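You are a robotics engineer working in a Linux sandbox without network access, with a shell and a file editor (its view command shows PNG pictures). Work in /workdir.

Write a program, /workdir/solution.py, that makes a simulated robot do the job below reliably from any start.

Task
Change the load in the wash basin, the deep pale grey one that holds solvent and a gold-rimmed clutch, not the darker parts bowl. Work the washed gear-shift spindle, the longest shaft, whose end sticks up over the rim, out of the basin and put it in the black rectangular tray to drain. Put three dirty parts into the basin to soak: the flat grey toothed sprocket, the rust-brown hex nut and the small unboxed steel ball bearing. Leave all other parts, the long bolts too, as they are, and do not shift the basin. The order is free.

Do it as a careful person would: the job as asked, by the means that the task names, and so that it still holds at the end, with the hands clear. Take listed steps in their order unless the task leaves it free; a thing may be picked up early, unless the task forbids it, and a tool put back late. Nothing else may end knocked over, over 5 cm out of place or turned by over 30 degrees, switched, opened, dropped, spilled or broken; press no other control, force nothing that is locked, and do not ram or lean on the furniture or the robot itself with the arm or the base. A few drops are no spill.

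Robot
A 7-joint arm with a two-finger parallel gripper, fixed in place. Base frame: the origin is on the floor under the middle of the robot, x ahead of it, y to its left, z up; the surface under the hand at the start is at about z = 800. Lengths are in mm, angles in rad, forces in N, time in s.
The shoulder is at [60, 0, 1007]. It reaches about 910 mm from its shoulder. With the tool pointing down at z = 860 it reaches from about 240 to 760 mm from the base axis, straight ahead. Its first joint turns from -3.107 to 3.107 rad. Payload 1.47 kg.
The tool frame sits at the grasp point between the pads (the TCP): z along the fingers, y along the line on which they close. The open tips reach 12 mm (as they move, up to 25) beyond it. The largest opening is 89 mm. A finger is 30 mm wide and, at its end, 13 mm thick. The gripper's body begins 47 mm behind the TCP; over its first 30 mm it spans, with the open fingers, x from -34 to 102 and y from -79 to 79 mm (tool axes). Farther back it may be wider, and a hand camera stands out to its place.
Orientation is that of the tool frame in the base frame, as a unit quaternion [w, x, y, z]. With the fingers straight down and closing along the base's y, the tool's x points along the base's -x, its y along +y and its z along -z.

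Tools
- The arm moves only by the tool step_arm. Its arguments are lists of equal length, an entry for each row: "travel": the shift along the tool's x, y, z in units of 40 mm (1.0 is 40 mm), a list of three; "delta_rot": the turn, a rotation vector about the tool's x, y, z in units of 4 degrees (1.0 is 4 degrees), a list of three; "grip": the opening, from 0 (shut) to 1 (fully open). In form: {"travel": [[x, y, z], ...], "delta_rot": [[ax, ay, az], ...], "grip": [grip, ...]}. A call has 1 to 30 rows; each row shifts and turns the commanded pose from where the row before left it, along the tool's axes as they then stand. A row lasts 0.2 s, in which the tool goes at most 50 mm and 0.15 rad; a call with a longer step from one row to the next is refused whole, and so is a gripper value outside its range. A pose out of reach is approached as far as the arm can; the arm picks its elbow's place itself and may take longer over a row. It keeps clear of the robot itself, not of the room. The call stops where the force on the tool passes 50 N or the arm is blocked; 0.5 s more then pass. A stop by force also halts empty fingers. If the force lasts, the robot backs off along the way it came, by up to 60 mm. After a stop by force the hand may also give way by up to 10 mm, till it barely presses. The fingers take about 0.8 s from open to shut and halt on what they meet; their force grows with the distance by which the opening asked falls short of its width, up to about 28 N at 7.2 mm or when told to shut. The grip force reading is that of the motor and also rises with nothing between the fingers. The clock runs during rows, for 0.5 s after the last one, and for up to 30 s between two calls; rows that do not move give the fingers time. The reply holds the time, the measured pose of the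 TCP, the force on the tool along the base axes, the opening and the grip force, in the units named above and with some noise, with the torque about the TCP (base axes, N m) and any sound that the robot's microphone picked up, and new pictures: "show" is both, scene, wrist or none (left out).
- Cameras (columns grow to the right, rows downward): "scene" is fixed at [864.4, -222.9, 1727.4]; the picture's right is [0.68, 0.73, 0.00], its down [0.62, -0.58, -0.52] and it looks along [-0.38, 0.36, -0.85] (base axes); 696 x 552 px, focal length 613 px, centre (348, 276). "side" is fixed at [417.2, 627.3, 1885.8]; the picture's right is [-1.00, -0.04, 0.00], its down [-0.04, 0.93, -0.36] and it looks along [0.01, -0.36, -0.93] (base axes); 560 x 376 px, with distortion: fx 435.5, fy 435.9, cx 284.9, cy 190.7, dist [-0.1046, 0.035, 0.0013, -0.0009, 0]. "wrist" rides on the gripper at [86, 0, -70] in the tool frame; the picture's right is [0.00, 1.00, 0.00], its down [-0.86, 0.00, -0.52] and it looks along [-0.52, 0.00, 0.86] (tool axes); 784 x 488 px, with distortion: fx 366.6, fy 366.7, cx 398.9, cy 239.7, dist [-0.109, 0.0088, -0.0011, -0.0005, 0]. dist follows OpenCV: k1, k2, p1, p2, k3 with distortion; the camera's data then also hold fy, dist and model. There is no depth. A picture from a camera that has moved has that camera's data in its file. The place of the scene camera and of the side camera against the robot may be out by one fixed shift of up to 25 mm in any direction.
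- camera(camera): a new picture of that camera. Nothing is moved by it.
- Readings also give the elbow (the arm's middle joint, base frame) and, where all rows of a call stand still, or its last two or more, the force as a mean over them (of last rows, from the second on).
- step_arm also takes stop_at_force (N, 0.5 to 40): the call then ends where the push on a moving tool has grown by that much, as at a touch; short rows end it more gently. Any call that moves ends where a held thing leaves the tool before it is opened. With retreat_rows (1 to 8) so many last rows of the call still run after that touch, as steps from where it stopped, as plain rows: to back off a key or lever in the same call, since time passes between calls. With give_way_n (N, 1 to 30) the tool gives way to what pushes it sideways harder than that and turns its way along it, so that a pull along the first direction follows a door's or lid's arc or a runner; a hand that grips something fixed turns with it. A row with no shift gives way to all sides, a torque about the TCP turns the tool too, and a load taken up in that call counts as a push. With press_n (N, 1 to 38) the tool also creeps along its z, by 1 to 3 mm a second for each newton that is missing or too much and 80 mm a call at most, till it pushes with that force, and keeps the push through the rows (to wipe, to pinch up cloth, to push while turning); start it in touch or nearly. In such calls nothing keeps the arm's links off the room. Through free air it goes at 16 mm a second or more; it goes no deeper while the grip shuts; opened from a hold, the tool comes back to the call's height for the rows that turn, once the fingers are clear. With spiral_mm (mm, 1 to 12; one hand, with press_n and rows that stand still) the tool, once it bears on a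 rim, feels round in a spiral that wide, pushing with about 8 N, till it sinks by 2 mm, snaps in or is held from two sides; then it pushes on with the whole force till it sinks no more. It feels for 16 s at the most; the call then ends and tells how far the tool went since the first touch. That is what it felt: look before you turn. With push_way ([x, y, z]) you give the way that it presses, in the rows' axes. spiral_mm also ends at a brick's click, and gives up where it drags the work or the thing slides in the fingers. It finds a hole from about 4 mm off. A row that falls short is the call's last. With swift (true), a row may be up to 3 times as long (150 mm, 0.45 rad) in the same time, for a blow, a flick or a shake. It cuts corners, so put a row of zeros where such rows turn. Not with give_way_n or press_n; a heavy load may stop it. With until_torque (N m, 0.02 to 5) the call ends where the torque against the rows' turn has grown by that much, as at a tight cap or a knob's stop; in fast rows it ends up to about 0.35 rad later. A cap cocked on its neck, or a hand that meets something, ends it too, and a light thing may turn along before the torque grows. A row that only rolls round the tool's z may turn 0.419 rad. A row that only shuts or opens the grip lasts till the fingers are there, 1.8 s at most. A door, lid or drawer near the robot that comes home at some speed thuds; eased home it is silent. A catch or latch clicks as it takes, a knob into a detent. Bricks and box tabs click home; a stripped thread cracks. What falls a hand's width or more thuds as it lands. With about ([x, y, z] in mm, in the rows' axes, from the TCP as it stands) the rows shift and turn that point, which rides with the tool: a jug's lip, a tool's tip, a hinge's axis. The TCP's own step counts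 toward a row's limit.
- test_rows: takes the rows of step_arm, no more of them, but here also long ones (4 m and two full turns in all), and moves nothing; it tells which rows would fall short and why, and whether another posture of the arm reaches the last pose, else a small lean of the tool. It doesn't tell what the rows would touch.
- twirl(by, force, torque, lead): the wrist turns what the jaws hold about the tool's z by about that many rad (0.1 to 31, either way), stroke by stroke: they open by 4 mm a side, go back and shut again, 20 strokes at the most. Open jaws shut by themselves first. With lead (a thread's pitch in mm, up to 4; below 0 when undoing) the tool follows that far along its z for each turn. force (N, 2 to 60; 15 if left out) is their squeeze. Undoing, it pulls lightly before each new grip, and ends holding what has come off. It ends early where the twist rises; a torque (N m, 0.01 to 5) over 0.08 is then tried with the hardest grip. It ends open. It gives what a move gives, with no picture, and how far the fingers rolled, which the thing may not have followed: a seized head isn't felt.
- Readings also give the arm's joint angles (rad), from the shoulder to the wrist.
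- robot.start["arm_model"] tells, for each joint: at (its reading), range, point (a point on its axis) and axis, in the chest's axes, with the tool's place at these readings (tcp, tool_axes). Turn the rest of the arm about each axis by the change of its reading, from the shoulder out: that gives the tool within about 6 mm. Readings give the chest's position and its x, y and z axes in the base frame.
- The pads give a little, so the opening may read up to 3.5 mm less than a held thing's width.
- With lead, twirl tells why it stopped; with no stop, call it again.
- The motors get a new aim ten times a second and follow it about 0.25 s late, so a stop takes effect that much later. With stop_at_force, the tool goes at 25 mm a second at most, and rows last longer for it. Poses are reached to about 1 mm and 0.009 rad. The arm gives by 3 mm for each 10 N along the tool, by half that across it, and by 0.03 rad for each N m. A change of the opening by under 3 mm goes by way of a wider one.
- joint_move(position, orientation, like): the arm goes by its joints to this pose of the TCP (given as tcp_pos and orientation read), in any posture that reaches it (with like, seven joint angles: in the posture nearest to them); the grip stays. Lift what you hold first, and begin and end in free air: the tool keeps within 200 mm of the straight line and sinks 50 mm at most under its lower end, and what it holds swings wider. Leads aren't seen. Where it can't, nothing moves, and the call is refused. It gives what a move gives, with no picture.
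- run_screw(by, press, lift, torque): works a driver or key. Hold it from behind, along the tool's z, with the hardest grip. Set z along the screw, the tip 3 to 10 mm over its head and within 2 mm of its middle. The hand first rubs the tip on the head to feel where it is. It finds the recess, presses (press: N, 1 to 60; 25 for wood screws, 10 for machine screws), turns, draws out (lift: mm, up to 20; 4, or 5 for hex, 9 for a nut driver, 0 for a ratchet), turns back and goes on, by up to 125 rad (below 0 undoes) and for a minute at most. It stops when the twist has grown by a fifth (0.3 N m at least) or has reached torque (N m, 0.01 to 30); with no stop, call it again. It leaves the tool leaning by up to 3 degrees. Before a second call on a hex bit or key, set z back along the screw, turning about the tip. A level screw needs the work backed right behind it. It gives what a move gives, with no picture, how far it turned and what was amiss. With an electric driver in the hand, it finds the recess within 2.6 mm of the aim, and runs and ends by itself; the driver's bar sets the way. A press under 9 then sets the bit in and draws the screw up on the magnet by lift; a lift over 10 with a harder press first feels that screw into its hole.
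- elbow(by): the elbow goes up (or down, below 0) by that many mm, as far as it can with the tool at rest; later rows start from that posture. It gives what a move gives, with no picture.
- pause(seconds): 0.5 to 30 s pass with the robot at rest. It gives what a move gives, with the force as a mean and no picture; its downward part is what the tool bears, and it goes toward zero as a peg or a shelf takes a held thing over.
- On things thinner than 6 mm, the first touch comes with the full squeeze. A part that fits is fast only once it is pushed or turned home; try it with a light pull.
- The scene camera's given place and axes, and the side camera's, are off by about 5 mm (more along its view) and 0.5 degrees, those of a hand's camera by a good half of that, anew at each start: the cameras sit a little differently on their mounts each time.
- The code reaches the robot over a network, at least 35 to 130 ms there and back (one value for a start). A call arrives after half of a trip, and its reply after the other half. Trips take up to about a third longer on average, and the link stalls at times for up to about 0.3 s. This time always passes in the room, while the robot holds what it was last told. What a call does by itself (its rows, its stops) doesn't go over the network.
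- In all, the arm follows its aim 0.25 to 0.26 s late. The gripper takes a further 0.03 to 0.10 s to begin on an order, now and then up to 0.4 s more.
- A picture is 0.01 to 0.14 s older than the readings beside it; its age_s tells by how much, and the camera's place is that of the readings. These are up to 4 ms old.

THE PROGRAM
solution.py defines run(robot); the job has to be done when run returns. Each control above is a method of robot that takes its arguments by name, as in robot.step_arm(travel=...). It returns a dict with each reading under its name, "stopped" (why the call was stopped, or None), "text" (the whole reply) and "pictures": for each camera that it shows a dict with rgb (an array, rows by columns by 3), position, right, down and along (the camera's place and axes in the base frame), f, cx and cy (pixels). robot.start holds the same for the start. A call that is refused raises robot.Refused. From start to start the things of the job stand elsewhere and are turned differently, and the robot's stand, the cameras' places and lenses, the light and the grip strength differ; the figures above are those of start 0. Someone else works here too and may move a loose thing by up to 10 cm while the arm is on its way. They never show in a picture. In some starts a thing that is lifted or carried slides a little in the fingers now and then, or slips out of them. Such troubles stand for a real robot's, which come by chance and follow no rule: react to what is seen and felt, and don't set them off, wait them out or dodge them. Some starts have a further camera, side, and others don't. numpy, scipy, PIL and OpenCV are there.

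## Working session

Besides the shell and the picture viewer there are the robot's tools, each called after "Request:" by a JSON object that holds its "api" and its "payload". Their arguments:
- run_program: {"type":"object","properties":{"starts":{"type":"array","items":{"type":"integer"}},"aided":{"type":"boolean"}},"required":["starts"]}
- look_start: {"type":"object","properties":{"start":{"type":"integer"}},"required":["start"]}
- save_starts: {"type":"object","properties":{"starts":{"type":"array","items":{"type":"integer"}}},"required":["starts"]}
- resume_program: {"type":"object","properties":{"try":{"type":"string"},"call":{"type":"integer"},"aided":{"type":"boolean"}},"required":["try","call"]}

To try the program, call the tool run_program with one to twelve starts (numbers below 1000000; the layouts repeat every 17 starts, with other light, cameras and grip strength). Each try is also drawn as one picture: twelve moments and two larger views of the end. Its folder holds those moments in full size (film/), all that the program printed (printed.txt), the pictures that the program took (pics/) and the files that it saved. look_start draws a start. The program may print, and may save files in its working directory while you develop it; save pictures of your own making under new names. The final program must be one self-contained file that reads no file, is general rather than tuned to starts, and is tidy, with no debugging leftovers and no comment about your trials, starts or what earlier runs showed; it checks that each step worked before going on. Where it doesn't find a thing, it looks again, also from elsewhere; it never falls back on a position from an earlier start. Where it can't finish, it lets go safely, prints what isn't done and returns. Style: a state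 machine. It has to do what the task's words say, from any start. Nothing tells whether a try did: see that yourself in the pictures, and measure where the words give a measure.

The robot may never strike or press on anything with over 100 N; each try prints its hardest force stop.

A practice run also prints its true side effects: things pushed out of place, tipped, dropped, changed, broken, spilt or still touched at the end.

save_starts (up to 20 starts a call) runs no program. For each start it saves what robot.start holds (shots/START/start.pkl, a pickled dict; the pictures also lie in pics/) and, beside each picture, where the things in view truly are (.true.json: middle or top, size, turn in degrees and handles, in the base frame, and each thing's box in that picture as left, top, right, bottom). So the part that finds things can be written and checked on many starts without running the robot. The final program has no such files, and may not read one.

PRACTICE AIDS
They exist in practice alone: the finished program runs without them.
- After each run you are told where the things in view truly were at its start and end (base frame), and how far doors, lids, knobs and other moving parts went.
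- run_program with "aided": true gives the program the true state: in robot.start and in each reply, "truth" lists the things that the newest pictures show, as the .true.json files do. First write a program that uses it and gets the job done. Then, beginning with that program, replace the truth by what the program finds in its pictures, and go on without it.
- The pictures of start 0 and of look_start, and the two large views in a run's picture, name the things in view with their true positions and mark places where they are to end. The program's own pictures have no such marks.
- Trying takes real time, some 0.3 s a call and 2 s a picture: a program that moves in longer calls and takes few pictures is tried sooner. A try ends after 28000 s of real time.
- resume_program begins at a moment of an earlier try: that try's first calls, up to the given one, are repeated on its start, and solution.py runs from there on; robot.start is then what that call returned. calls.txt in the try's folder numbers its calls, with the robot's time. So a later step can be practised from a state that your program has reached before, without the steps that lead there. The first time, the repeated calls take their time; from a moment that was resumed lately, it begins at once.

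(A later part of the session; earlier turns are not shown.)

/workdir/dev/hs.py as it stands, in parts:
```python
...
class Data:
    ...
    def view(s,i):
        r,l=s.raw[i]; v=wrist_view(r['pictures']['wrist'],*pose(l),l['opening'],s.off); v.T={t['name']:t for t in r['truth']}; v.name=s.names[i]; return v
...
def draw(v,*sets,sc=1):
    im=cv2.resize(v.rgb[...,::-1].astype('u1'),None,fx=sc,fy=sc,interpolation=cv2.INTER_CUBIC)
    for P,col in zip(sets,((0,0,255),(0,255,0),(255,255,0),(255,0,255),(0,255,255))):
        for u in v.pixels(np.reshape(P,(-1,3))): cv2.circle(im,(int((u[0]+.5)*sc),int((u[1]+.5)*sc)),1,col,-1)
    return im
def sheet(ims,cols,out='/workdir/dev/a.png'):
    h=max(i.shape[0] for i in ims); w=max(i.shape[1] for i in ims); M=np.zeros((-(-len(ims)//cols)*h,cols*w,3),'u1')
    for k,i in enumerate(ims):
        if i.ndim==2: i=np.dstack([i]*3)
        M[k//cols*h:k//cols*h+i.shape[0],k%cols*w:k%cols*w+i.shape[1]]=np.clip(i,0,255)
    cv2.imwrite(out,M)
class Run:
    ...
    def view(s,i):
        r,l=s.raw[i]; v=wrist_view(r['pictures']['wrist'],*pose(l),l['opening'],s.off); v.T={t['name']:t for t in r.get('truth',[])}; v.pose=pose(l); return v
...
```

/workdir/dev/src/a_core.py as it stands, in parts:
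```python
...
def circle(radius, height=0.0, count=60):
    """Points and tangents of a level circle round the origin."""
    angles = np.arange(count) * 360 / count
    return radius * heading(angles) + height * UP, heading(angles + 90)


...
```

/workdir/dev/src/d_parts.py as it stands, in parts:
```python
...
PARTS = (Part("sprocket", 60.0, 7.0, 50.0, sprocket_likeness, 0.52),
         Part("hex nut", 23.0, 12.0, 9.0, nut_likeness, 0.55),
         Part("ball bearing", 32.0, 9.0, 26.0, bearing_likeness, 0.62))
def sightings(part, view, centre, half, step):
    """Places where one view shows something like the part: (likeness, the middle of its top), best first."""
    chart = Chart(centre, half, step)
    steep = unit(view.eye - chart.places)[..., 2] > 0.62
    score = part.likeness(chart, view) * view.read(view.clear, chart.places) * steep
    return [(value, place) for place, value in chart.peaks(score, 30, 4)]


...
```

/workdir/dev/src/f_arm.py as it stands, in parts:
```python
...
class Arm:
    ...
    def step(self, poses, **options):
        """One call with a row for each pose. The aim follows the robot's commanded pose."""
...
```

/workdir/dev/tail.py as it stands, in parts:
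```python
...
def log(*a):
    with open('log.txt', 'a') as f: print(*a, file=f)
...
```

Request:
{"api": "run_program", "payload": {"starts": [2,11,12,9], "aided": true}}

```text
start 2: the program ran to its end; ended at 521 s after 232 calls; force stops 0; side effects: none; picture: runs/008_start2/film.png
truly, at the start (base frame, mm): gear-shift spindle middle [842.0, 155.0, 847.0], turned 50.0 degrees; drain tray middle [492.0, 300.0, 833.0], turned 180.0 degrees; front sprocket middle [451.0, 253.0, 812.0], turned -178.0 degrees; wash basin middle [804.0, 155.0, 846.0], turned 90.0 degrees; rusty nut middle [445.0, 169.0, 814.0], turned -178.0 degrees; worn ball bearing middle [215.0, 104.0, 804.0], turned -10.0 degrees; rubber mallet middle [260.0, 320.0, 829.0], turned 94.0 degrees; caliper slider middle [361.0, 520.0, 803.0], slid to -0.0 (shut 0.0, open 150.0); long flange bolt middle [417.0, 334.0, 811.0], turned -110.0 degrees; long flange bolt middle [433.0, 411.0, 812.0], turned -92.0 degrees; vernier caliper middle [370.0, 599.0, 803.0], turned 90.0 degrees; worn ball bearing inner race middle [215.0, 104.0, 804.0], turned to 0.0 degrees (shut 0.0, open 360.0)
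truly, at the end (base frame, mm): gear-shift spindle middle [528.0, 334.0, 817.0], turned 118.0 degrees; drain tray middle [492.0, 300.0, 833.0], turned 179.0 degrees; front sprocket middle [657.0, 205.0, 803.0], turned -110.0 degrees; wash basin middle [804.0, 155.0, 846.0], turned 90.0 degrees; rusty nut middle [774.0, 91.0, 810.0], turned 127.0 degrees; worn ball bearing middle [748.0, 111.0, 808.0], turned 46.0 degrees; sprocket cover middle [468.0, 0.0, 825.0], turned 90.0 degrees; clutch cover middle [510.0, -252.0, 842.0], turned 90.0 degrees; long flange bolt middle [501.0, 246.0, 818.0], turned -51.0 degrees; kick-start lever boss middle [634.0, 114.0, 811.0], turned to -0.0 degrees (shut 0.0, open -95.0); kick-start lever middle [647.0, 1.0, 815.0], turned 90.0 degrees; flat screwdriver middle [225.0, -200.0, 815.0], turned 92.0 degrees
truly, parts that move: caliper slider slides from 0 (shut) to 150 (open) mm: -0 at the start, -0 to -0 on the way, -0 at the end; worn ball bearing inner race turns from 0 (shut) to 360 (open) degrees: 0 at the start, 0 to 0 on the way, 0 at the end; kick-start lever boss turns from 0 (shut) to -95 (open) degrees: -0 at the start, -0 to -0 on the way, -0 at the end; degreaser bottle trigger turns from 0 (shut) to 20 (open) degrees: -0 at the start, -0 to -0 on the way, -0 at the end; bearing box lid turns from 0 (shut) to 150 (open) degrees: -0 at the start, -0 to -0 on the way, -0 at the end; bearing box lid turns from 0 (shut) to 150 (open) degrees: -0 at the start, -0 to -0 on the way, -0 at the end; bearing box lid turns from 0 (shut) to 150 (open) degrees: -0 at the start, -0 to -0 on the way, -0 at the end
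Not done: the sprocket is not in the basin.

start 11: the program ran to its end; ended at 333 s after 156 calls; force stops 0; side effects: none; picture: runs/008_start11/film.png
truly, at the start (base frame, mm): gear-shift spindle middle [892.0, 205.0, 847.0], turned 50.0 degrees; drain tray middle [542.0, 350.0, 833.0], turned 180.0 degrees; front sprocket middle [501.0, 304.0, 812.0], turned -178.0 degrees; wash basin middle [854.0, 206.0, 846.0], turned 90.0 degrees; rusty nut middle [494.0, 220.0, 814.0], turned -178.0 degrees; worn ball bearing middle [355.0, 5.0, 804.0], turned 167.0 degrees; sprocket cover middle [518.0, 51.0, 825.0], turned 90.0 degrees; worn ball bearing inner race middle [355.0, 5.0, 804.0], turned to 0.0 degrees (shut 0.0, open 360.0); long flange bolt middle [552.0, 296.0, 816.0], turned -51.0 degrees; long flange bolt middle [467.0, 384.0, 811.0], turned -110.0 degrees; flat screwdriver middle [275.0, -150.0, 815.0], turned 92.0 degrees; kick-start lever boss middle [684.0, 164.0, 811.0], turned to -0.0 degrees (shut 0.0, open -95.0); rubber mallet middle [310.0, 370.0, 829.0], turned 94.0 degrees; clutch cover middle [560.0, -202.0, 842.0], turned 90.0 degrees
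truly, at the end (base frame, mm): gear-shift spindle middle [581.0, 379.0, 817.0], turned 111.0 degrees; drain tray middle [543.0, 351.0, 833.0], turned 180.0 degrees; front sprocket middle [826.0, 169.0, 809.0], turned 162.0 degrees; wash basin middle [854.0, 206.0, 846.0], turned 90.0 degrees; rusty nut middle [783.0, 184.0, 810.0], turned 131.0 degrees; worn ball bearing middle [907.0, 224.0, 808.0], turned -173.0 degrees; sprocket cover middle [518.0, 51.0, 825.0], turned 90.0 degrees; clutch cover middle [560.0, -202.0, 842.0], turned 90.0 degrees; flat screwdriver middle [275.0, -150.0, 815.0], turned 92.0 degrees; kick-start lever middle [697.0, 51.0, 815.0], turned 90.0 degrees
truly, parts that move: worn ball bearing inner race turns from 0 (shut) to 360 (open) degrees: 0 at the start, 0 to 0 on the way, 0 at the end; kick-start lever boss turns from 0 (shut) to -95 (open) degrees: -0 at the start, -0 to -0 on the way, -0 at the end; bearing box lid turns from 0 (shut) to 150 (open) degrees: -0 at the start, -0 to -0 on the way, -0 at the end; bearing box lid turns from 0 (shut) to 150 (open) degrees: -0 at the start, -0 to -0 on the way, -0 at the end; degreaser bottle trigger turns from 0 (shut) to 20 (open) degrees: -0 at the start, -0 to -0 on the way, -0 at the end; caliper slider slides from 0 (shut) to 150 (open) mm: -0 at the start, -0 to -0 on the way, -0 at the end; bearing box lid turns from 0 (shut) to 150 (open) degrees: -0 at the start, -0 to -0 on the way, -0 at the end

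start 12: the program ran to its end; ended at 458 s after 212 calls; force stops 0; side effects: none; picture: runs/008_start12/film.png
truly, at the start (base frame, mm): gear-shift spindle middle [842.0, 205.0, 847.0], turned 50.0 degrees; drain tray middle [514.0, 515.0, 829.0], turned 177.0 degrees; front sprocket middle [469.0, 472.0, 811.0], turned 180.0 degrees; wash basin middle [804.0, 205.0, 846.0], turned 90.0 degrees; rusty nut middle [459.0, 388.0, 814.0], turned 180.0 degrees; worn ball bearing middle [285.0, -45.0, 804.0], turned -144.0 degrees; clutch cover middle [510.0, -202.0, 842.0], turned 90.0 degrees; sprocket cover middle [468.0, 50.0, 825.0], turned 90.0 degrees; worn ball bearing inner race middle [285.0, -45.0, 804.0], turned to 0.0 degrees (shut 0.0, open 360.0); flat screwdriver middle [225.0, -150.0, 815.0], turned 92.0 degrees
truly, at the end (base frame, mm): gear-shift spindle middle [547.0, 546.0, 813.0], turned 109.0 degrees; drain tray middle [514.0, 515.0, 829.0], turned 177.0 degrees; front sprocket middle [789.0, 151.0, 815.0], turned -96.0 degrees; wash basin middle [804.0, 205.0, 846.0], turned 90.0 degrees; rusty nut middle [743.0, 159.0, 810.0], turned 116.0 degrees; worn ball bearing middle [851.0, 225.0, 808.0], turned -162.0 degrees; sprocket cover middle [468.0, 50.0, 825.0], turned 90.0 degrees; clutch cover middle [510.0, -202.0, 842.0], turned 90.0 degrees; flat screwdriver middle [225.0, -150.0, 815.0], turned 92.0 degrees; kick-start lever middle [646.0, 51.0, 815.0], turned 90.0 degrees; kick-start lever boss middle [634.0, 164.0, 811.0], turned to -0.0 degrees (shut 0.0, open -95.0)
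truly, parts that move: worn ball bearing inner race turns from 0 (shut) to 360 (open) degrees: 0 at the start, -1.2 to 0 on the way, -1.2 at the end; kick-start lever boss turns from 0 (shut) to -95 (open) degrees: -0 at the start, -0 to -0 on the way, -0 at the end; degreaser bottle trigger turns from 0 (shut) to 20 (open) degrees: -0 at the start, -0 to -0 on the way, -0 at the end; caliper slider slides from 0 (shut) to 150 (open) mm: 0.1 at the start, 0.1 to 0.1 on the way, 0.1 at the end; tester contact finger turns from 0 (shut) to 110 (open) degrees: 110 at the start, 110 to 110 on the way, 110 at the end; bearing box lid turns from 0 (shut) to 150 (open) degrees: -0 at the start, -0 to -0 on the way, -0 at the end; bearing box lid turns from 0 (shut) to 150 (open) degrees: -0 at the start, -0 to -0 on the way, -0 at the end; bearing box lid turns from 0 (shut) to 150 (open) degrees: -0 at the start, -0 to -0 on the way, -0 at the end

start 9: the program ran to its end; ended at 827 s after 391 calls; force stops 0; side effects: none; picture: runs/008_start9/film.png
truly, at the start (base frame, mm): gear-shift spindle middle [842.0, 255.0, 847.0], turned 50.0 degrees; drain tray middle [492.0, 400.0, 833.0], turned 180.0 degrees; front sprocket middle [451.0, 354.0, 812.0], turned -178.0 degrees; wash basin middle [804.0, 256.0, 846.0], turned 90.0 degrees; rusty nut middle [444.0, 270.0, 814.0], turned -178.0 degrees; worn ball bearing middle [222.0, 79.0, 804.0], turned 70.0 degrees; sprocket cover middle [468.0, 101.0, 825.0], turned 90.0 degrees; worn ball bearing inner race middle [222.0, 79.0, 804.0], turned to 0.0 degrees (shut 0.0, open 360.0)
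truly, at the end (base frame, mm): gear-shift spindle middle [527.0, 429.0, 817.0], turned 112.0 degrees; drain tray middle [493.0, 401.0, 833.0], turned 180.0 degrees; front sprocket middle [797.0, 197.0, 817.0], turned -98.0 degrees; wash basin middle [804.0, 256.0, 846.0], turned 90.0 degrees; rusty nut middle [746.0, 209.0, 810.0], turned 175.0 degrees; worn ball bearing middle [209.0, -2.0, 50.0], turned 104.0 degrees; sprocket cover middle [468.0, 101.0, 825.0], turned 90.0 degrees; clutch cover middle [510.0, -152.0, 842.0], turned 90.0 degrees; flat screwdriver middle [225.0, -100.0, 815.0], turned 92.0 degrees; kick-start lever middle [646.0, 101.0, 815.0], turned 90.0 degrees; oil-filter rotor cover middle [695.0, -207.0, 875.0], turned 93.0 degrees; kick-start lever boss middle [634.0, 214.0, 811.0], turned to -0.0 degrees (shut 0.0, open -95.0)
truly, parts that move: worn ball bearing inner race turns from 0 (shut) to 360 (open) degrees: 0 at the start, -2.3 to 0 on the way, -0.7 at the end; kick-start lever boss turns from 0 (shut) to -95 (open) degrees: -0 at the start, -0 to -0 on the way, -0 at the end; degreaser bottle trigger turns from 0 (shut) to 20 (open) degrees: -0 at the start, -0 to -0 on the way, -0 at the end; caliper slider slides from 0 (shut) to 150 (open) mm: -0 at the start, -0 to -0 on the way, -0 at the end; bearing box lid turns from 0 (shut) to 150 (open) degrees: -0 at the start, -0 to -0 on the way, -0 at the end; bearing box lid turns from 0 (shut) to 150 (open) degrees: -0 at the start, -0 to -0 on the way, -0 at the end; bearing box lid turns from 0 (shut) to 150 (open) degrees: -0 at the start, -0 to -0 on the way, -0 at the end
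Not done: the ball bearing is not in the basin.
```

```bash
cd /workdir; cat > dev/brief.sh <<'EOF'
#!/bin/bash
# states, fits and stops only
grep -v -E '^ +(pic|err)|^      \. [0-9]+ (step[0-9]+|jm) ' $1/log.txt | sed -E 's/array\(//g; s/np\.float(32|64)//g; s/ +/ /g; s/stopped in row/STOP/; s/mean force.*//' | cut -c1-${2:-170}
EOF
chmod +x dev/brief.sh; grep -n -E "^[A-Z_]+ |stopped|TRUE front|thud|sound" runs/008_start2/log.txt | sed -E 's/ +/ /g' | cut -c1-220
```

```text
1:SURVEY 0.0 spindle
10: TRUE front sprocket [451.0, 253.0, 812.0] -178.0 4
38:FIND_TRAY 27.9 spindle
52:FIND_BASIN 64.5 spindle
67:CHOOSE 76.5 spindle
68:FIND_SPINDLE 76.5 spindle
70:GRASP_SPINDLE 76.5 spindle
82:LIFT_SPINDLE 113.2 spindle
85:LAY_SPINDLE 119.3 spindle
92: . 47 step15g2 132.6 [477.5, 366.6, 858.4] F [0.6, -0.4, -1.9] op 15.5 j3 0.199 stopped in row 2: the force on the tool changed by as much as was aske
97:CHECK_SPINDLE 135.9 spindle
103: TRUE front sprocket [451.0, 253.0, 814.0] -178.0 3
115:FIND_BASIN 146.5 sprocket
130:CHOOSE 166.3 sprocket
131:FIND_PART 166.3 sprocket
141:GRASP_PART 176.4 sprocket
150: . 78 step9g2.5 195.5 [448.4, 254.1, 827.6] F [0.2, -1.1, 1.8] op 70.6 j3 0.106 stopped in row 6: the force on the tool changed by as much as was aske
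156:CARRY_PART 197.9 sprocket
158: . 82 step22 203.2 [662.4, 179.2, 938.3] F [0.1, -2.4, 0.3] op 0.0 j3 0.091 stopped in row 16: the held thing left the tool; the commanded pose is
159:CHECK_PART 203.2 sprocket
165: TRUE front sprocket [657.0, 205.0, 803.0] -110.0 0
176:SEARCH_PART 213.8 sprocket
194:FIND_PART 234.0 sprocket
204:GRASP_PART 246.3 sprocket
211:FIND_PART 260.2 sprocket
221:GRASP_PART 266.6 sprocket
228:FIND_PART 281.2 sprocket
238:GRASP_PART 287.5 sprocket
245:FIND_PART 302.0 sprocket
255:GRASP_PART 308.2 sprocket
262:FIND_PART 322.7 sprocket
272:GRASP_PART 329.1 sprocket
279:FIND_PART 344.1 sprocket
289:GRASP_PART 350.4 sprocket
296:GIVE_UP 364.6 sprocket
297:CHOOSE 364.6 hex nut
298:FIND_PART 364.6 hex nut
308:GRASP_PART 371.5 hex nut
317: . 168 step9g2.5 392.8 [440.4, 170.2, 833.1] F [-0.5, 0.5, 1.3] op 33.6 j3 -0.119 stopped in row 7: the force on the tool changed by as much as was aske
323:CARRY_PART 394.9 hex nut
331:RELEASE_PART 402.3 hex nut
337:CHECK_PART 413.7 hex nut
352:CHOOSE 424.1 ball bearing
353:FIND_PART 424.1 ball bearing
363:GRASP_PART 434.5 ball bearing
381:FIND_PART 458.6 ball bearing
391:GRASP_PART 465.5 ball bearing
406:CARRY_PART 486.8 ball bearing
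414:RELEASE_PART 496.1 ball bearing
420:CHECK_PART 505.4 ball bearing
435:CHOOSE 515.9 
436:FINISH 515.9 
```

```bash
cd /workdir; sed -n '141,215p;363,406p' runs/008_start2/log.txt | sed -E 's/array\(//g; s/np\.float(32|64)//g; s/ +/ /g; s/mean force.*//' | cut -c1-170
```

```text
GRASP_PART 176.4 sprocket
 part_grasp [0.4] 71.0 [448.91 254.29 825.03] [ 0.06 -0.01 -1. ] [ 0.98 -0.21 0.06]
 soaking_path [8.7] ([ -5.44, -61.06, 35.61]), [-1.27, -7.12, 64.97]), 14.0, (7.4), [14.0, 15.0, 23.1, 24.0, 26.2, 27.3])
 . 74 step10 189.2 [444.1, 254.1, 895.4] F [0.1, -0.3, 0.3] op 70.6 j3 0.112 
 . 75 jm 190.2 [444.5, 254.7, 894.9] F [-0.2, 0.2, 0.5] op 70.6 j3 0.113 
 err [-0.15 -0.33 0. ] [0.489, 0.031, 0.113, 2.234, -0.061, 0.833, 0.848]
 pic 22
 . 77 step13g3 193.7 [448.4, 253.8, 832.7] F [-0.7, 0.5, -0.2] op 70.6 j3 0.106 
 err [-0.08 -0.56 0.68] [ 0.12 -0.11 0.05]
 . 78 step9g2.5 195.5 [448.4, 254.1, 827.6] F [0.2, -1.1, 1.8] op 70.6 j3 0.106 stopped in row 6: the force on the tool changed by as much as was aske
 err [-0.35 -0.22 0.03] [ 0.12 -0.11 0.05]
 . 79 step1 196.3 [448.2, 253.8, 831.6] F [0.4, -0.4, 0.0] op 70.6 j3 0.106 
 err [-0.39 -0.54 1.4 ] [ 0.12 -0.11 0.05]
 . 80 step1 197.9 [448.2, 254.0, 831.8] F [-0.3, -0.1, 0.8] op 59.3 j3 0.108 
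 err [-0.39 -0.34 1.6 ] [ 0.12 -0.11 0.05]
CARRY_PART 197.9 sprocket
 . 81 step5 199.5 [448.3, 255.0, 850.9] F [0.0, 0.3, -0.2] op 59.3 j3 0.112 
 . 82 step22 203.2 [662.4, 179.2, 938.3] F [0.1, -2.4, 0.3] op 0.0 j3 0.091 stopped in row 16: the held thing left the tool; the commanded pose is
CHECK_PART 203.2 sprocket
 . 83 step10 206.7 [703.6, 226.5, 995.8] F [-0.1, -0.6, -1.1] op 89.0 j3 -0.01 
 . 84 jm 207.8 [706.0, 222.0, 995.5] F [-0.6, 1.2, 0.5] op 89.0 j3 -0.152 
 err [0.51 0.23 0.14] [0.476, 0.363, -0.152, 1.709, -0.031, 0.529, 0.162]
 pic 23
 TRUE gear-shift spindle [528.0, 334.0, 817.0] 118.0 170
 TRUE front sprocket [657.0, 205.0, 803.0] -110.0 0
 TRUE rusty nut [444.0, 170.0, 821.0] -178.0 2
 . 86 step6 209.8 [712.5, 127.6, 1002.7] F [0.1, 0.5, 0.0] op 89.0 j3 -0.119 
 . 87 jm 210.8 [714.2, 127.2, 1003.6] F [1.2, 0.2, -0.7] op 89.0 j3 0.009 
 err [-0.43 0.58 -0.3 ] [0.182, 0.281, 0.009, 1.824, 0.021, 0.445, -0.033]
 pic 24
 . 89 step6 212.8 [764.5, 56.3, 1001.1] F [0.0, 0.0, 0.4] op 89.0 j3 0.009 
 . 90 jm 213.8 [763.9, 55.9, 999.9] F [1.7, -0.4, 1.1] op 89.0 j3 0.066 
 err [-0.12 0.68 -0.39] [0.014, 0.497, 0.066, 1.431, 0.044, 0.78, -0.169]
 pic 25
area 0.0
SEARCH_PART 213.8 sprocket
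 . 92 step14 218.4 [629.8, 303.3, 1175.9] F [0.5, 0.5, 0.3] op 89.0 j3 0.211 
 . 93 jm 219.5 [631.3, 303.7, 1176.0] F [-0.1, -0.2, 0.1] op 89.0 j3 0.089 
 err [0.1 0.14 0.1 ] [0.414, 0.204, 0.089, 1.4, -0.031, 1.002, 0.017]
 pic 26
 . 95 step14 223.6 [709.5, -1.0, 1173.6] F [0.2, -0.9, -0.3] op 89.0 j3 -0.124 
 . 96 jm 224.6 [706.9, 0.2, 1175.8] F [-0.7, 0.5, 0.1] op 89.0 j3 -0.009 
 err [-0.01 0.3 -0.1 ] [0.007, 0.202, -0.009, 1.401, 0.0, 1.0, -0.003]
 pic 27
 . 98 step14 228.7 [403.2, 0.2, 1132.4] F [-0.3, 0.5, -0.3] op 89.0 j3 -0.003 
 . 99 jm 229.5 [403.4, 0.1, 1134.2] F [-1.3, -0.9, 1.1] op 89.0 j3 -0.003 
 err [-0.39 0.2 -0.27] [0.005, -0.733, -0.003, 2.3, -0.002, 1.213, 0.002]
 pic 28
 . 101 step10 232.8 [321.9, 222.5, 1138.7] F [-0.2, 0.8, -0.2] op 89.0 j3 0.209 
 . 102 jm 234.0 [323.8, 220.6, 1134.5] F [0.1, -0.2, -0.2] op 89.0 j3 0.016 
 err [ 0.42 -0.22 0.03] [0.672, -0.728, 0.016, 2.295, 0.017, 1.218, -0.014]
 pic 29
 part_leads [4.1] [[654.25, 207.17, 813. ]), [500.25, 386.17, 813. ]), [935.72, 281.56, 813. ]), [369.17, 232.17, 813. ])] 
FIND_PART 234.0 sprocket
 . 104 step14 242.2 [651.5, 222.3, 961.1] F [1.2, 0.5, 0.2] op 89.0 j3 -0.122 
 . 105 jm 243.2 [651.3, 222.5, 963.6] F [1.2, -0.1, 0.6] op 89.0 j3 -0.049 
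 err [ 0.24 -0.22 0.73] [0.396, 0.529, -0.049, 1.344, 0.026, 1.218, 0.009]
 pic 30
 . 107 step6 245.3 [653.1, 127.6, 949.4] F [0.1, 0.4, -0.8] op 89.0 j3 -0.077 
 . 108 jm 246.3 [653.8, 127.9, 950.2] F [-0.2, 0.6, -0.2] op 89.0 j3 0.075 
 err [-0.21 0.14 0.25] [0.138, 0.319, 0.075, 1.747, 0.002, 0.859, -0.127]
 pic 31
 locate_part [1.3] ((0.6209578), [655.75, 205.17, 807. ])) 
GRASP_PART 246.3 sprocket
 part_grasp [0.6] 67.0 [655.75 205.17 819.24] [ 0. 0. -1.] [ 1. -0.06 0. ]
 soaking_path [8.7] ([ -3.77, -60.86, 33.81]), [-2.52, -7.53, 66.81]), 13.6, (7.5), [13.6, 15.0, 23.1, 26.1, 23.4, 27.2])
 . 110 step6 259.3 [656.4, 204.9, 889.4] F [0.1, 0.0, -0.3] op 66.9 j3 0.031 
 . 111 jm 260.2 [655.6, 205.3, 889.8] F [-1.0, 0.4, 0.3] op 66.9 j3 0.033 
 err [-0.15 0.13 0.56] [0.307, 0.614, 0.033, 1.408, -0.019, 1.119, 0.403]
 pic 32
FIND_PART 260.2 sprocket
 . 113 step7 262.5 [603.1, 269.2, 949.8] F [-0.1, -0.1, 0.2] op 88.9 j3 0.119 
 . 114 jm 263.6 [606.2, 267.9, 949.5] F [0.5, 0.1, 0.0] op 88.9 j3 -0.072 
 err [-0.2 0.52 -0.45] [0.529, 0.323, -0.072, 1.742, -0.01, 0.86, 0.138]
 pic 33
GRASP_PART 434.5 ball bearing
 part_grasp [0.4] 43.0 [213.96 104.16 823.56] [ 0. 0. -1.] [1. 0.07 0. ]
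 soaking_path [7.3] ([-56.97, -46.89, 44.61]), [ 5.92, 1.63, 32.36]), 6.7, (6.1), [6.7, 6.7, 13.5, 13.1, 11.5, 12.1])
 . 193 step10 445.9 [212.4, 103.9, 892.1] F [-0.3, -0.9, -0.1] op 42.3 j3 0.164 
 . 194 jm 446.8 [214.1, 103.8, 893.3] F [0.1, 0.0, 0.5] op 42.3 j3 0.161 
 err [ 0.14 -0.36 -0.26] [0.44, -1.122, 0.161, 3.026, 0.154, 1.232, 0.384]
 pic 57
 . 196 step13g3 450.2 [213.6, 104.3, 831.8] F [1.5, -0.3, -0.4] op 42.3 j3 0.347 
 err [-0.36 0.14 1.24] [-0.12 0.11 -0.12]
 . 197 step9g2.5 452.8 [213.4, 104.5, 830.2] F [-0.6, -0.3, 0.1] op 42.3 j3 0.37 
 err [-0.56 0.34 12.64] [-0.01 0.23 -0.12]
 . 198 step1 453.7 [213.7, 104.1, 831.7] F [0.3, -0.6, -0.6] op 42.3 j3 0.368 
 err [-0.26 -0.06 13.15] [ 0.11 0.23 -0.23]
 . 199 step1 455.1 [213.6, 104.5, 833.5] F [-0.8, -1.9, 3.8] op 0.0 j3 0.367 
 err [-0.36 0.34 14.95] [-0. 0.11 -0.23]
 . 200 step1 456.8 [213.3, 104.2, 833.3] F [-0.7, 0.3, 0.3] op 42.6 j3 0.367 
 err [-0.66 0.04 14.75] [-0. 0.11 -0.23]
 . 201 step6 458.6 [213.9, 103.1, 908.1] F [0.0, 0.2, -0.4] op 42.6 j3 0.279 
FIND_PART 458.6 ball bearing
 . 202 step11 461.4 [203.6, 118.0, 982.9] F [-0.9, 0.7, 0.5] op 88.5 j3 0.159 
 . 203 jm 462.5 [205.3, 117.1, 967.9] F [0.0, 0.2, -0.1] op 88.5 j3 0.038 
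 err [0.52 0.16 0.11] [0.627, -1.129, 0.038, 2.826, 0.035, 1.431, 0.045]
 pic 58
 . 205 step6 464.5 [227.9, 23.5, 968.2] F [-0.5, 0.0, -0.1] op 88.5 j3 -0.222 
 . 206 jm 465.5 [227.9, 23.4, 969.2] F [-0.3, 0.0, 0.7] op 88.5 j3 -0.157 
 err [-0.37 0.01 0.48] [0.375, -1.218, -0.157, 2.838, -0.15, 1.515, -0.269]
 pic 59
 locate_part [1.3] ((0.81474084), [214.46, 103.66, 809. ])) 
GRASP_PART 465.5 ball bearing
 part_grasp [0.4] 43.0 [214.46 103.66 823.56] [ 0. 0. -1.] [ 0.98 -0.19 0. ]
 soaking_path [7.5] ([-56.97, -46.89, 44.61]), [ 5.92, 1.63, 32.36]), 6.7, (6.1), [6.7, 6.7, 13.5, 13.1, 11.5, 12.1])
 . 208 step10 478.1 [212.6, 102.5, 895.2] F [0.5, 1.1, -0.2] op 42.8 j3 0.269 
 . 209 jm 479.0 [214.2, 103.4, 893.7] F [-0.2, -0.1, 0.0] op 42.8 j3 0.272 
 err [-0.26 -0.26 0.14] [0.325, -1.129, 0.272, 3.018, 0.258, 1.253, 0.552]
 pic 60
 . 211 step13g3 482.5 [215.2, 103.0, 831.1] F [-1.3, 0.0, 0.1] op 42.8 j3 0.332 
 err [ 0.74 -0.66 0.54] [-0.26 -0.32 -0.07]
 . 212 step9g2.5 484.9 [215.5, 103.9, 829.0] F [-0.7, 0.8, 0.2] op 42.8 j3 0.374 
 err [ 1.04 0.24 11.44] [-0.13 -0.1 0.05]
 . 213 step1 485.8 [215.0, 102.9, 830.1] F [-0.1, -0.1, -0.3] op 42.8 j3 0.37 
 err [ 0.54 -0.76 11.55] [-0.01 -0.11 0.05]
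 . 214 step1 486.8 [215.0, 102.9, 830.1] F [0.5, 0.3, 0.3] op 31.9 j3 0.37 
 err [ 0.54 -0.76 11.55] [-0.13 -0.1 0.05]
CARRY_PART 486.8 ball bearing
```

View /workdir/runs/008_start2/film.png

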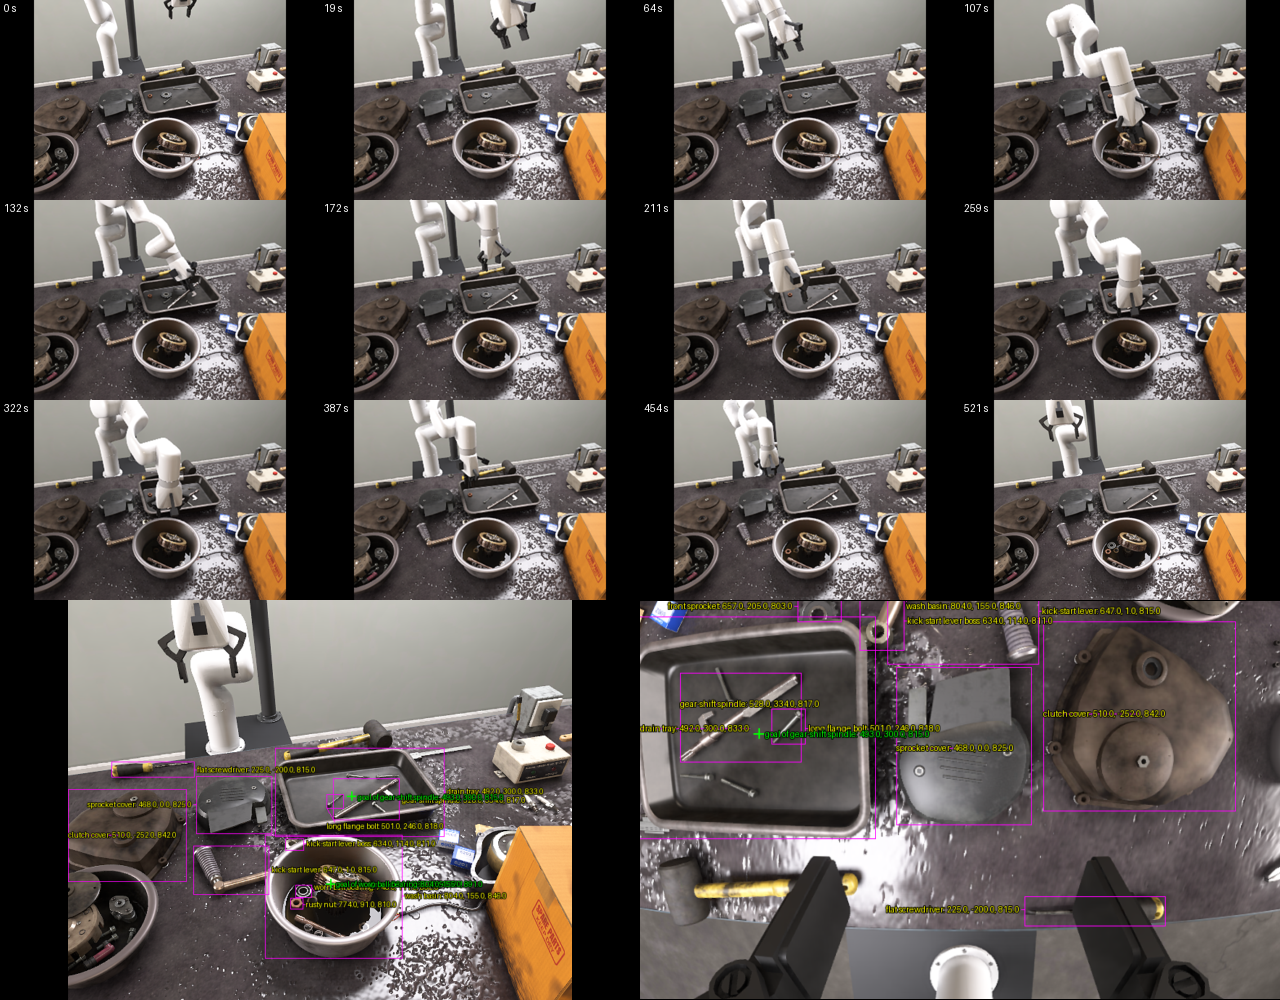

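```bash
cd /workdir; grep -n -E "^[A-Z_]+ |left the|TRUE (worn|rusty)|thud|sound" runs/008_start9/log.txt | sed -E 's/ +/ /g' | cut -c1-200 | head -60; cd dev; cat > t20.py <<'EOF'
from hs import *
R=Run('008_start2'); v=R.view(32); top=np.array([655.75,205.17,807.])
print(sightings(PARTS[0],v,top,25,0.5))
ims=[draw(v,top+circle(30)[0])]
for run,i,top,p in (('008_start2',22,[450.6,254.3,817],0),('008_start2',57,[214.46,103.66,809],2)):
    v=Run(run).view(i); print(sightings(PARTS[p],v,np.array(top),25,0.5)[0]); ims.append(draw(v,np.array(top)+circle(PARTS[p].width/2)[0]))
sheet(ims[:2],2)
EOF
python t20.py
```

```text
1:SURVEY 0.0 spindle
2:REFUSED it found no way there; nothing moved
12: TRUE rusty nut [444.0, 270.0, 814.0] -178.0 4
13: TRUE worn ball bearing [222.0, 79.0, 804.0] 70.0 0
38:FIND_TRAY 31.2 spindle
52:FIND_BASIN 66.8 spindle
67:CHOOSE 78.3 spindle
68:FIND_SPINDLE 78.3 spindle
70:GRASP_SPINDLE 78.3 spindle
82:LIFT_SPINDLE 114.7 spindle
85:LAY_SPINDLE 120.9 spindle
97:CHECK_SPINDLE 137.8 spindle
113:FIND_BASIN 148.5 sprocket
128:CHOOSE 167.6 sprocket
129:FIND_PART 167.6 sprocket
139:GRASP_PART 177.9 sprocket
154:CARRY_PART 199.3 sprocket
155: . 81 step5 201.2 [450.1, 353.0, 851.5] F [0.3, 0.5, 0.0] op 0.0 j3 0.038 stopped in row 5: the held thing left the tool; the commanded pose is 
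156:SEARCH_PART 201.2 sprocket
175:FIND_PART 220.3 sprocket
185:GRASP_PART 232.2 sprocket
200:CARRY_PART 254.6 sprocket
202: . 108 step22 258.3 [500.2, 344.0, 934.6] F [0.5, 0.1, -0.4] op 0.0 j3 0.03 stopped in row 8: the held thing left the tool; the commanded pose is 
203:SEARCH_PART 258.3 sprocket
222:FIND_PART 277.2 sprocket
232:FIND_PART 289.3 sprocket
242:GRASP_PART 297.3 sprocket
257:CARRY_PART 320.6 sprocket
265: TRUE rusty nut [445.0, 270.0, 821.0] -178.0 2
267:RELEASE_PART 328.1 sprocket
273:CHECK_PART 337.4 sprocket
288:CHOOSE 347.7 hex nut
289:FIND_PART 347.7 hex nut
299:GRASP_PART 356.4 hex nut
314:CARRY_PART 376.2 hex nut
320: TRUE rusty nut [743.0, 203.0, 935.0] 167.0 5
322:RELEASE_PART 383.1 hex nut
328:CHECK_PART 392.5 hex nut
333: TRUE rusty nut [746.0, 209.0, 810.0] 175.0 0
343:CHOOSE 402.6 ball bearing
344:FIND_PART 402.6 ball bearing
354:GRASP_PART 412.4 ball bearing
369:CARRY_PART 432.7 ball bearing
373:RECOVER 441.9 ball bearing
381:CHOOSE 458.8 ball bearing
382:FIND_PART 458.8 ball bearing
392:GRASP_PART 467.1 ball bearing
407:CARRY_PART 489.5 ball bearing
411:RECOVER 498.8 ball bearing
419:CHOOSE 515.4 ball bearing
420:FIND_PART 515.4 ball bearing
425: TRUE worn ball bearing [220.0, 79.0, 804.0] 57.0 0
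431:GRASP_PART 523.4 ball bearing
446:CARRY_PART 545.2 ball bearing
450:RECOVER 554.6 ball bearing
458:CHOOSE 571.1 ball bearing
459:FIND_PART 571.1 ball bearing
464: TRUE worn ball bearing [219.0, 81.0, 804.0] 65.0 0
470:GRASP_PART 578.9 ball bearing
485:CARRY_PART 601.8 ball bearing
[(np.float32(0.2093152), array([640.75, 202.17, 807.  ])), (np.float32(0.19656023), array([677.75, 210.17, 807.  ]))]
(np.float32(0.3739213), array([450.1, 253.8, 817. ]))
(np.float32(0.8198086), array([214.46, 104.16, 809.  ]))
```

View /workdir/dev/a.png

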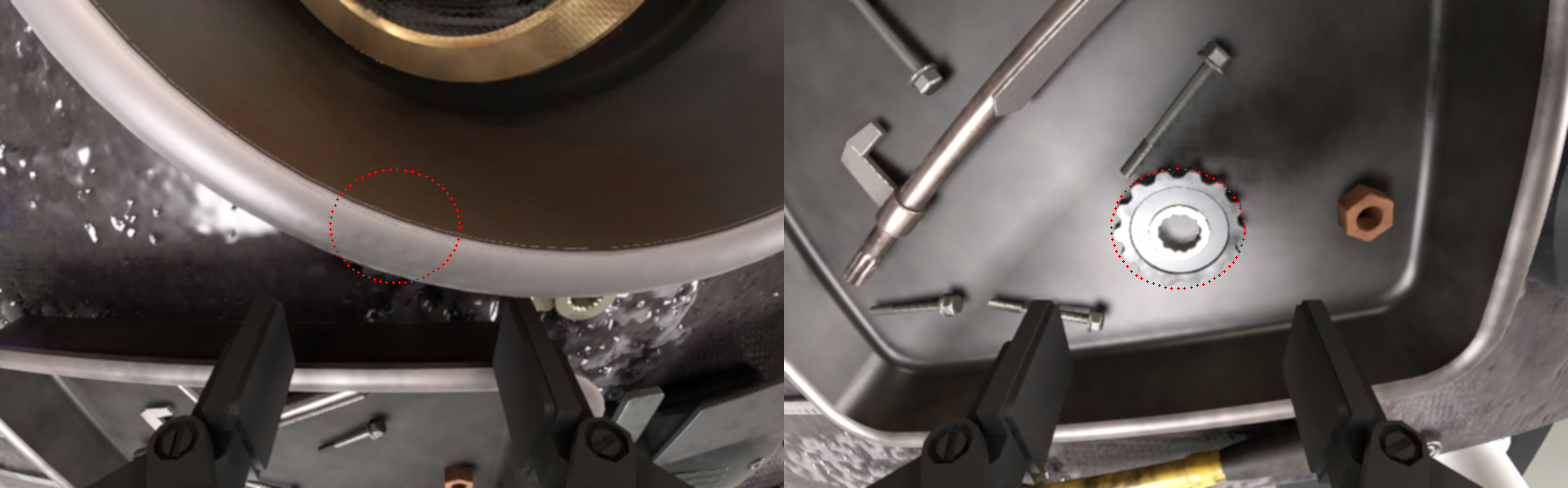

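```bash
cd /workdir; sed -n '1,6p;154,156p;200,235p;354,381p;485,520p' runs/008_start9/log.txt | grep -v -E "^ +(err|pic)" | sed -E 's/array\(//g; s/np\.float(32|64)//g; s/ +/ /g; s/mean force.*//' | cut -c1-330
```

```text
SURVEY 0.0 spindle
REFUSED it found no way there; nothing moved
 . 1 step30 6.8 [338.3, -192.6, 1141.7] F [-0.5, 0.1, 0.0] op 88.9 j3 -0.456 
 . 2 step4 8.2 [323.7, -221.7, 1134.0] F [-0.1, -0.6, 0.8] op 88.9 j3 -0.464 
 . 3 jm 10.0 [323.4, -220.6, 1134.0] F [-0.1, -0.9, 0.1] op 88.9 j3 0.075 
CARRY_PART 199.3 sprocket
 . 81 step5 201.2 [450.1, 353.0, 851.5] F [0.3, 0.5, 0.0] op 0.0 j3 0.038 stopped in row 5: the held thing left the tool; the commanded pose is 
SEARCH_PART 201.2 sprocket
CARRY_PART 254.6 sprocket
 . 107 step5 256.2 [449.9, 356.6, 850.1] F [-0.1, -0.1, -1.7] op 59.8 j3 0.028 
 . 108 step22 258.3 [500.2, 344.0, 934.6] F [0.5, 0.1, -0.4] op 0.0 j3 0.03 stopped in row 8: the held thing left the tool; the commanded pose is 
SEARCH_PART 258.3 sprocket
 . 109 step14 261.7 [320.8, 223.5, 1135.0] F [0.2, -0.1, 0.4] op 88.7 j3 0.002 
 . 110 jm 262.5 [322.7, 220.5, 1134.7] F [0.2, 0.6, 0.2] op 88.7 j3 -0.005 
 TRUE front sprocket [451.0, 356.0, 812.0] -178.0 4
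 . 112 step14 266.4 [629.9, 303.5, 1175.0] F [0.7, -0.1, -0.7] op 88.7 j3 -0.084 
 . 113 jm 267.3 [631.1, 302.8, 1175.2] F [0.1, 0.2, 0.4] op 88.7 j3 0.016 
 . 115 step15 271.4 [403.7, -0.1, 1135.5] F [0.2, -0.3, -0.1] op 88.7 j3 -0.126 
 . 116 jm 272.5 [403.8, 0.2, 1134.4] F [-0.3, 0.3, -0.3] op 88.7 j3 0.002 
 . 118 step14 276.4 [706.3, 0.4, 1175.5] F [-0.5, -0.9, -0.2] op 88.7 j3 -0.002 
 . 119 jm 277.2 [707.2, 0.2, 1175.9] F [0.6, -0.5, 0.1] op 88.7 j3 -0.002 
 part_leads [3.3] [[550.17, 322.36, 813. ]), [932.57, 418.27, 813. ]), [855.57, 326.27, 813. ]), [875.57, 237.27, 813. ])] 
FIND_PART 277.2 sprocket
 . 121 step18 285.1 [488.6, 369.6, 963.3] F [0.6, -0.4, 0.1] op 88.7 j3 0.321 
 . 122 jm 286.4 [487.2, 369.9, 963.2] F [-0.1, 0.7, 0.2] op 88.7 j3 -0.12 
 . 124 step6 288.3 [560.8, 310.5, 975.5] F [0.0, -0.4, -0.3] op 88.7 j3 -0.159 
 . 125 jm 289.3 [560.7, 310.2, 976.3] F [1.1, -0.5, -0.6] op 88.7 j3 0.016 
 locate_part [1.2] ((0.6096782), [449.23, 355.35, 817.42])) 
FIND_PART 289.3 sprocket
 . 127 step10 293.2 [408.9, 385.3, 963.7] F [-0.5, 1.1, -0.4] op 88.7 j3 0.147 
 . 128 jm 294.3 [409.4, 386.9, 963.8] F [-0.9, 1.3, -0.6] op 88.7 j3 -0.049 
GRASP_PART 412.4 ball bearing
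 part_grasp [0.4] 43.0 [222.3 78.2 823.56] [ 0. 0. -1.] [ 0.94 -0.33 0. ]
 soaking_path [6.4] ([49.41, 18.15, 70.07]), [ 13.67, -26.32, -14.89]), 14.0, (8.4), [14.1, 14.0, 17.0, 17.0, 22.7, 22.7])
 . 191 step10 422.9 [222.3, 78.4, 893.4] F [-0.2, -1.2, 0.5] op 42.4 j3 0.225 
 . 192 jm 423.7 [222.4, 78.3, 893.5] F [0.0, -0.3, 0.1] op 42.4 j3 0.223 
 . 194 step13g3 428.2 [221.8, 78.3, 831.2] F [0.2, -0.4, 0.4] op 42.4 j3 -1.037 
 . 195 step9g2.5 430.2 [222.0, 78.5, 823.9] F [-0.7, -0.2, 0.3] op 42.6 j3 -1.072 stopped in row 7: the force on the tool changed by as much as was aske
 . 196 step1 431.0 [222.1, 78.6, 824.7] F [-0.1, 0.0, -0.8] op 42.5 j3 -1.066 
 . 197 step1 432.7 [222.2, 78.6, 824.8] F [-0.1, -0.6, 0.5] op 32.2 j3 -1.066 
CARRY_PART 432.7 ball bearing
 . 198 step5 434.3 [221.5, 78.5, 844.8] F [-0.1, -0.1, -0.3] op 32.2 j3 -0.963 
 . 199 step30 440.9 [795.8, 254.6, 953.5] F [0.5, 0.0, -0.1] op 32.2 j3 -1.691 
 . 200 step3 441.9 [835.0, 263.1, 957.6] F [-0.4, -0.5, 0.5] op 32.2 j3 -1.595 out of reach, approached as far as the arm can: row 2 (row 2: joint 1 at its end (1 is at the shoulder); short by 6.0 mm and 0.0 rad)
RECOVER 441.9 ball bearing
 . 201 step30 448.4 [332.1, 126.0, 938.3] F [-0.8, -0.6, 0.1] op 31.7 j3 -0.939 
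 . 202 step9 450.8 [220.4, 79.8, 889.6] F [-0.1, -0.7, -0.3] op 31.7 j3 -0.81 
 . 203 step18g4 455.4 [221.1, 79.5, 825.0] F [-0.1, 0.4, 0.7] op 31.7 j3 -1.103 stopped in row 18: the force on the tool changed by as much as was ask
 . 204 step1 456.8 [221.1, 79.5, 825.0] F [-0.1, -0.2, 0.3] op 43.6 j3 -1.103 
 . 205 step7 458.8 [221.6, 80.2, 884.1] F [0.1, -0.4, 0.4] op 43.6 j3 -0.834 
CHOOSE 458.8 ball bearing
CARRY_PART 601.8 ball bearing
 . 261 step5 603.4 [219.4, 80.3, 844.5] F [0.2, 0.1, -1.0] op 31.9 j3 -0.956 
 . 262 step30 605.6 [284.0, 107.2, 937.2] F [-0.7, -0.5, 0.6] op 0.0 j3 -0.812 stopped in row 9: the held thing left the tool; the commanded pose is heard: thud, thud
SEARCH_PART 605.6 ball bearing
 . 263 step14 609.8 [323.6, 220.9, 1134.1] F [-0.3, 1.1, -1.0] op 88.8 j3 -0.609 heard: thud
 . 264 jm 612.6 [323.4, 220.9, 1134.0] F [0.0, -0.2, -0.9] op 88.8 j3 0.244 
 TRUE worn ball bearing [209.0, -1.0, 50.0] 104.0 180
 . 266 step10 615.6 [404.8, -1.1, 1134.7] F [0.5, -1.1, 0.3] op 88.8 j3 0.028 
 . 267 jm 616.5 [404.2, -0.1, 1134.7] F [0.1, 0.2, -0.4] op 88.8 j3 0.002 
 . 269 step10 619.5 [322.1, -220.4, 1134.0] F [0.0, 0.0, 0.0] op 88.8 j3 -0.206 
 . 270 jm 620.7 [323.4, -221.0, 1134.5] F [0.2, 0.2, 0.7] op 88.8 j3 0.003 
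 . 272 step22 626.2 [629.6, 303.9, 1175.0] F [-0.4, 0.0, -0.7] op 88.8 j3 0.627 
 . 273 jm 627.6 [631.0, 303.7, 1176.3] F [0.0, 0.5, 0.4] op 88.8 j3 0.079 
 part_leads [4.4] [[386.29, 226.38, 813. ]), [513.57, 463.85, 813. ]), [490.29, 222.38, 813. ])] 
FIND_PART 627.6 ball bearing
 . 275 step14 635.8 [380.5, 242.1, 966.3] F [-0.2, 0.8, -0.7] op 88.8 j3 0.094 
 . 276 jm 636.6 [379.0, 240.4, 964.9] F [-0.2, 0.0, 0.0] op 88.8 j3 0.04 
 . 278 step6 638.5 [405.6, 150.2, 951.7] F [-0.6, 0.5, -1.0] op 88.8 j3 -0.115 
 . 279 jm 639.4 [407.0, 149.6, 951.8] F [0.5, -0.1, -0.8] op 88.8 j3 -0.18 
 locate_part [1.3] ((0.19603087), [357.5 , 301.18, 868.5 ])) 
 . 281 step14 644.3 [505.8, 476.1, 974.9] F [0.3, 0.6, -0.2] op 88.8 j3 0.035 
 . 282 jm 645.1 [503.8, 476.3, 976.1] F [-0.6, 0.3, 0.4] op 88.8 j3 0.035 
```

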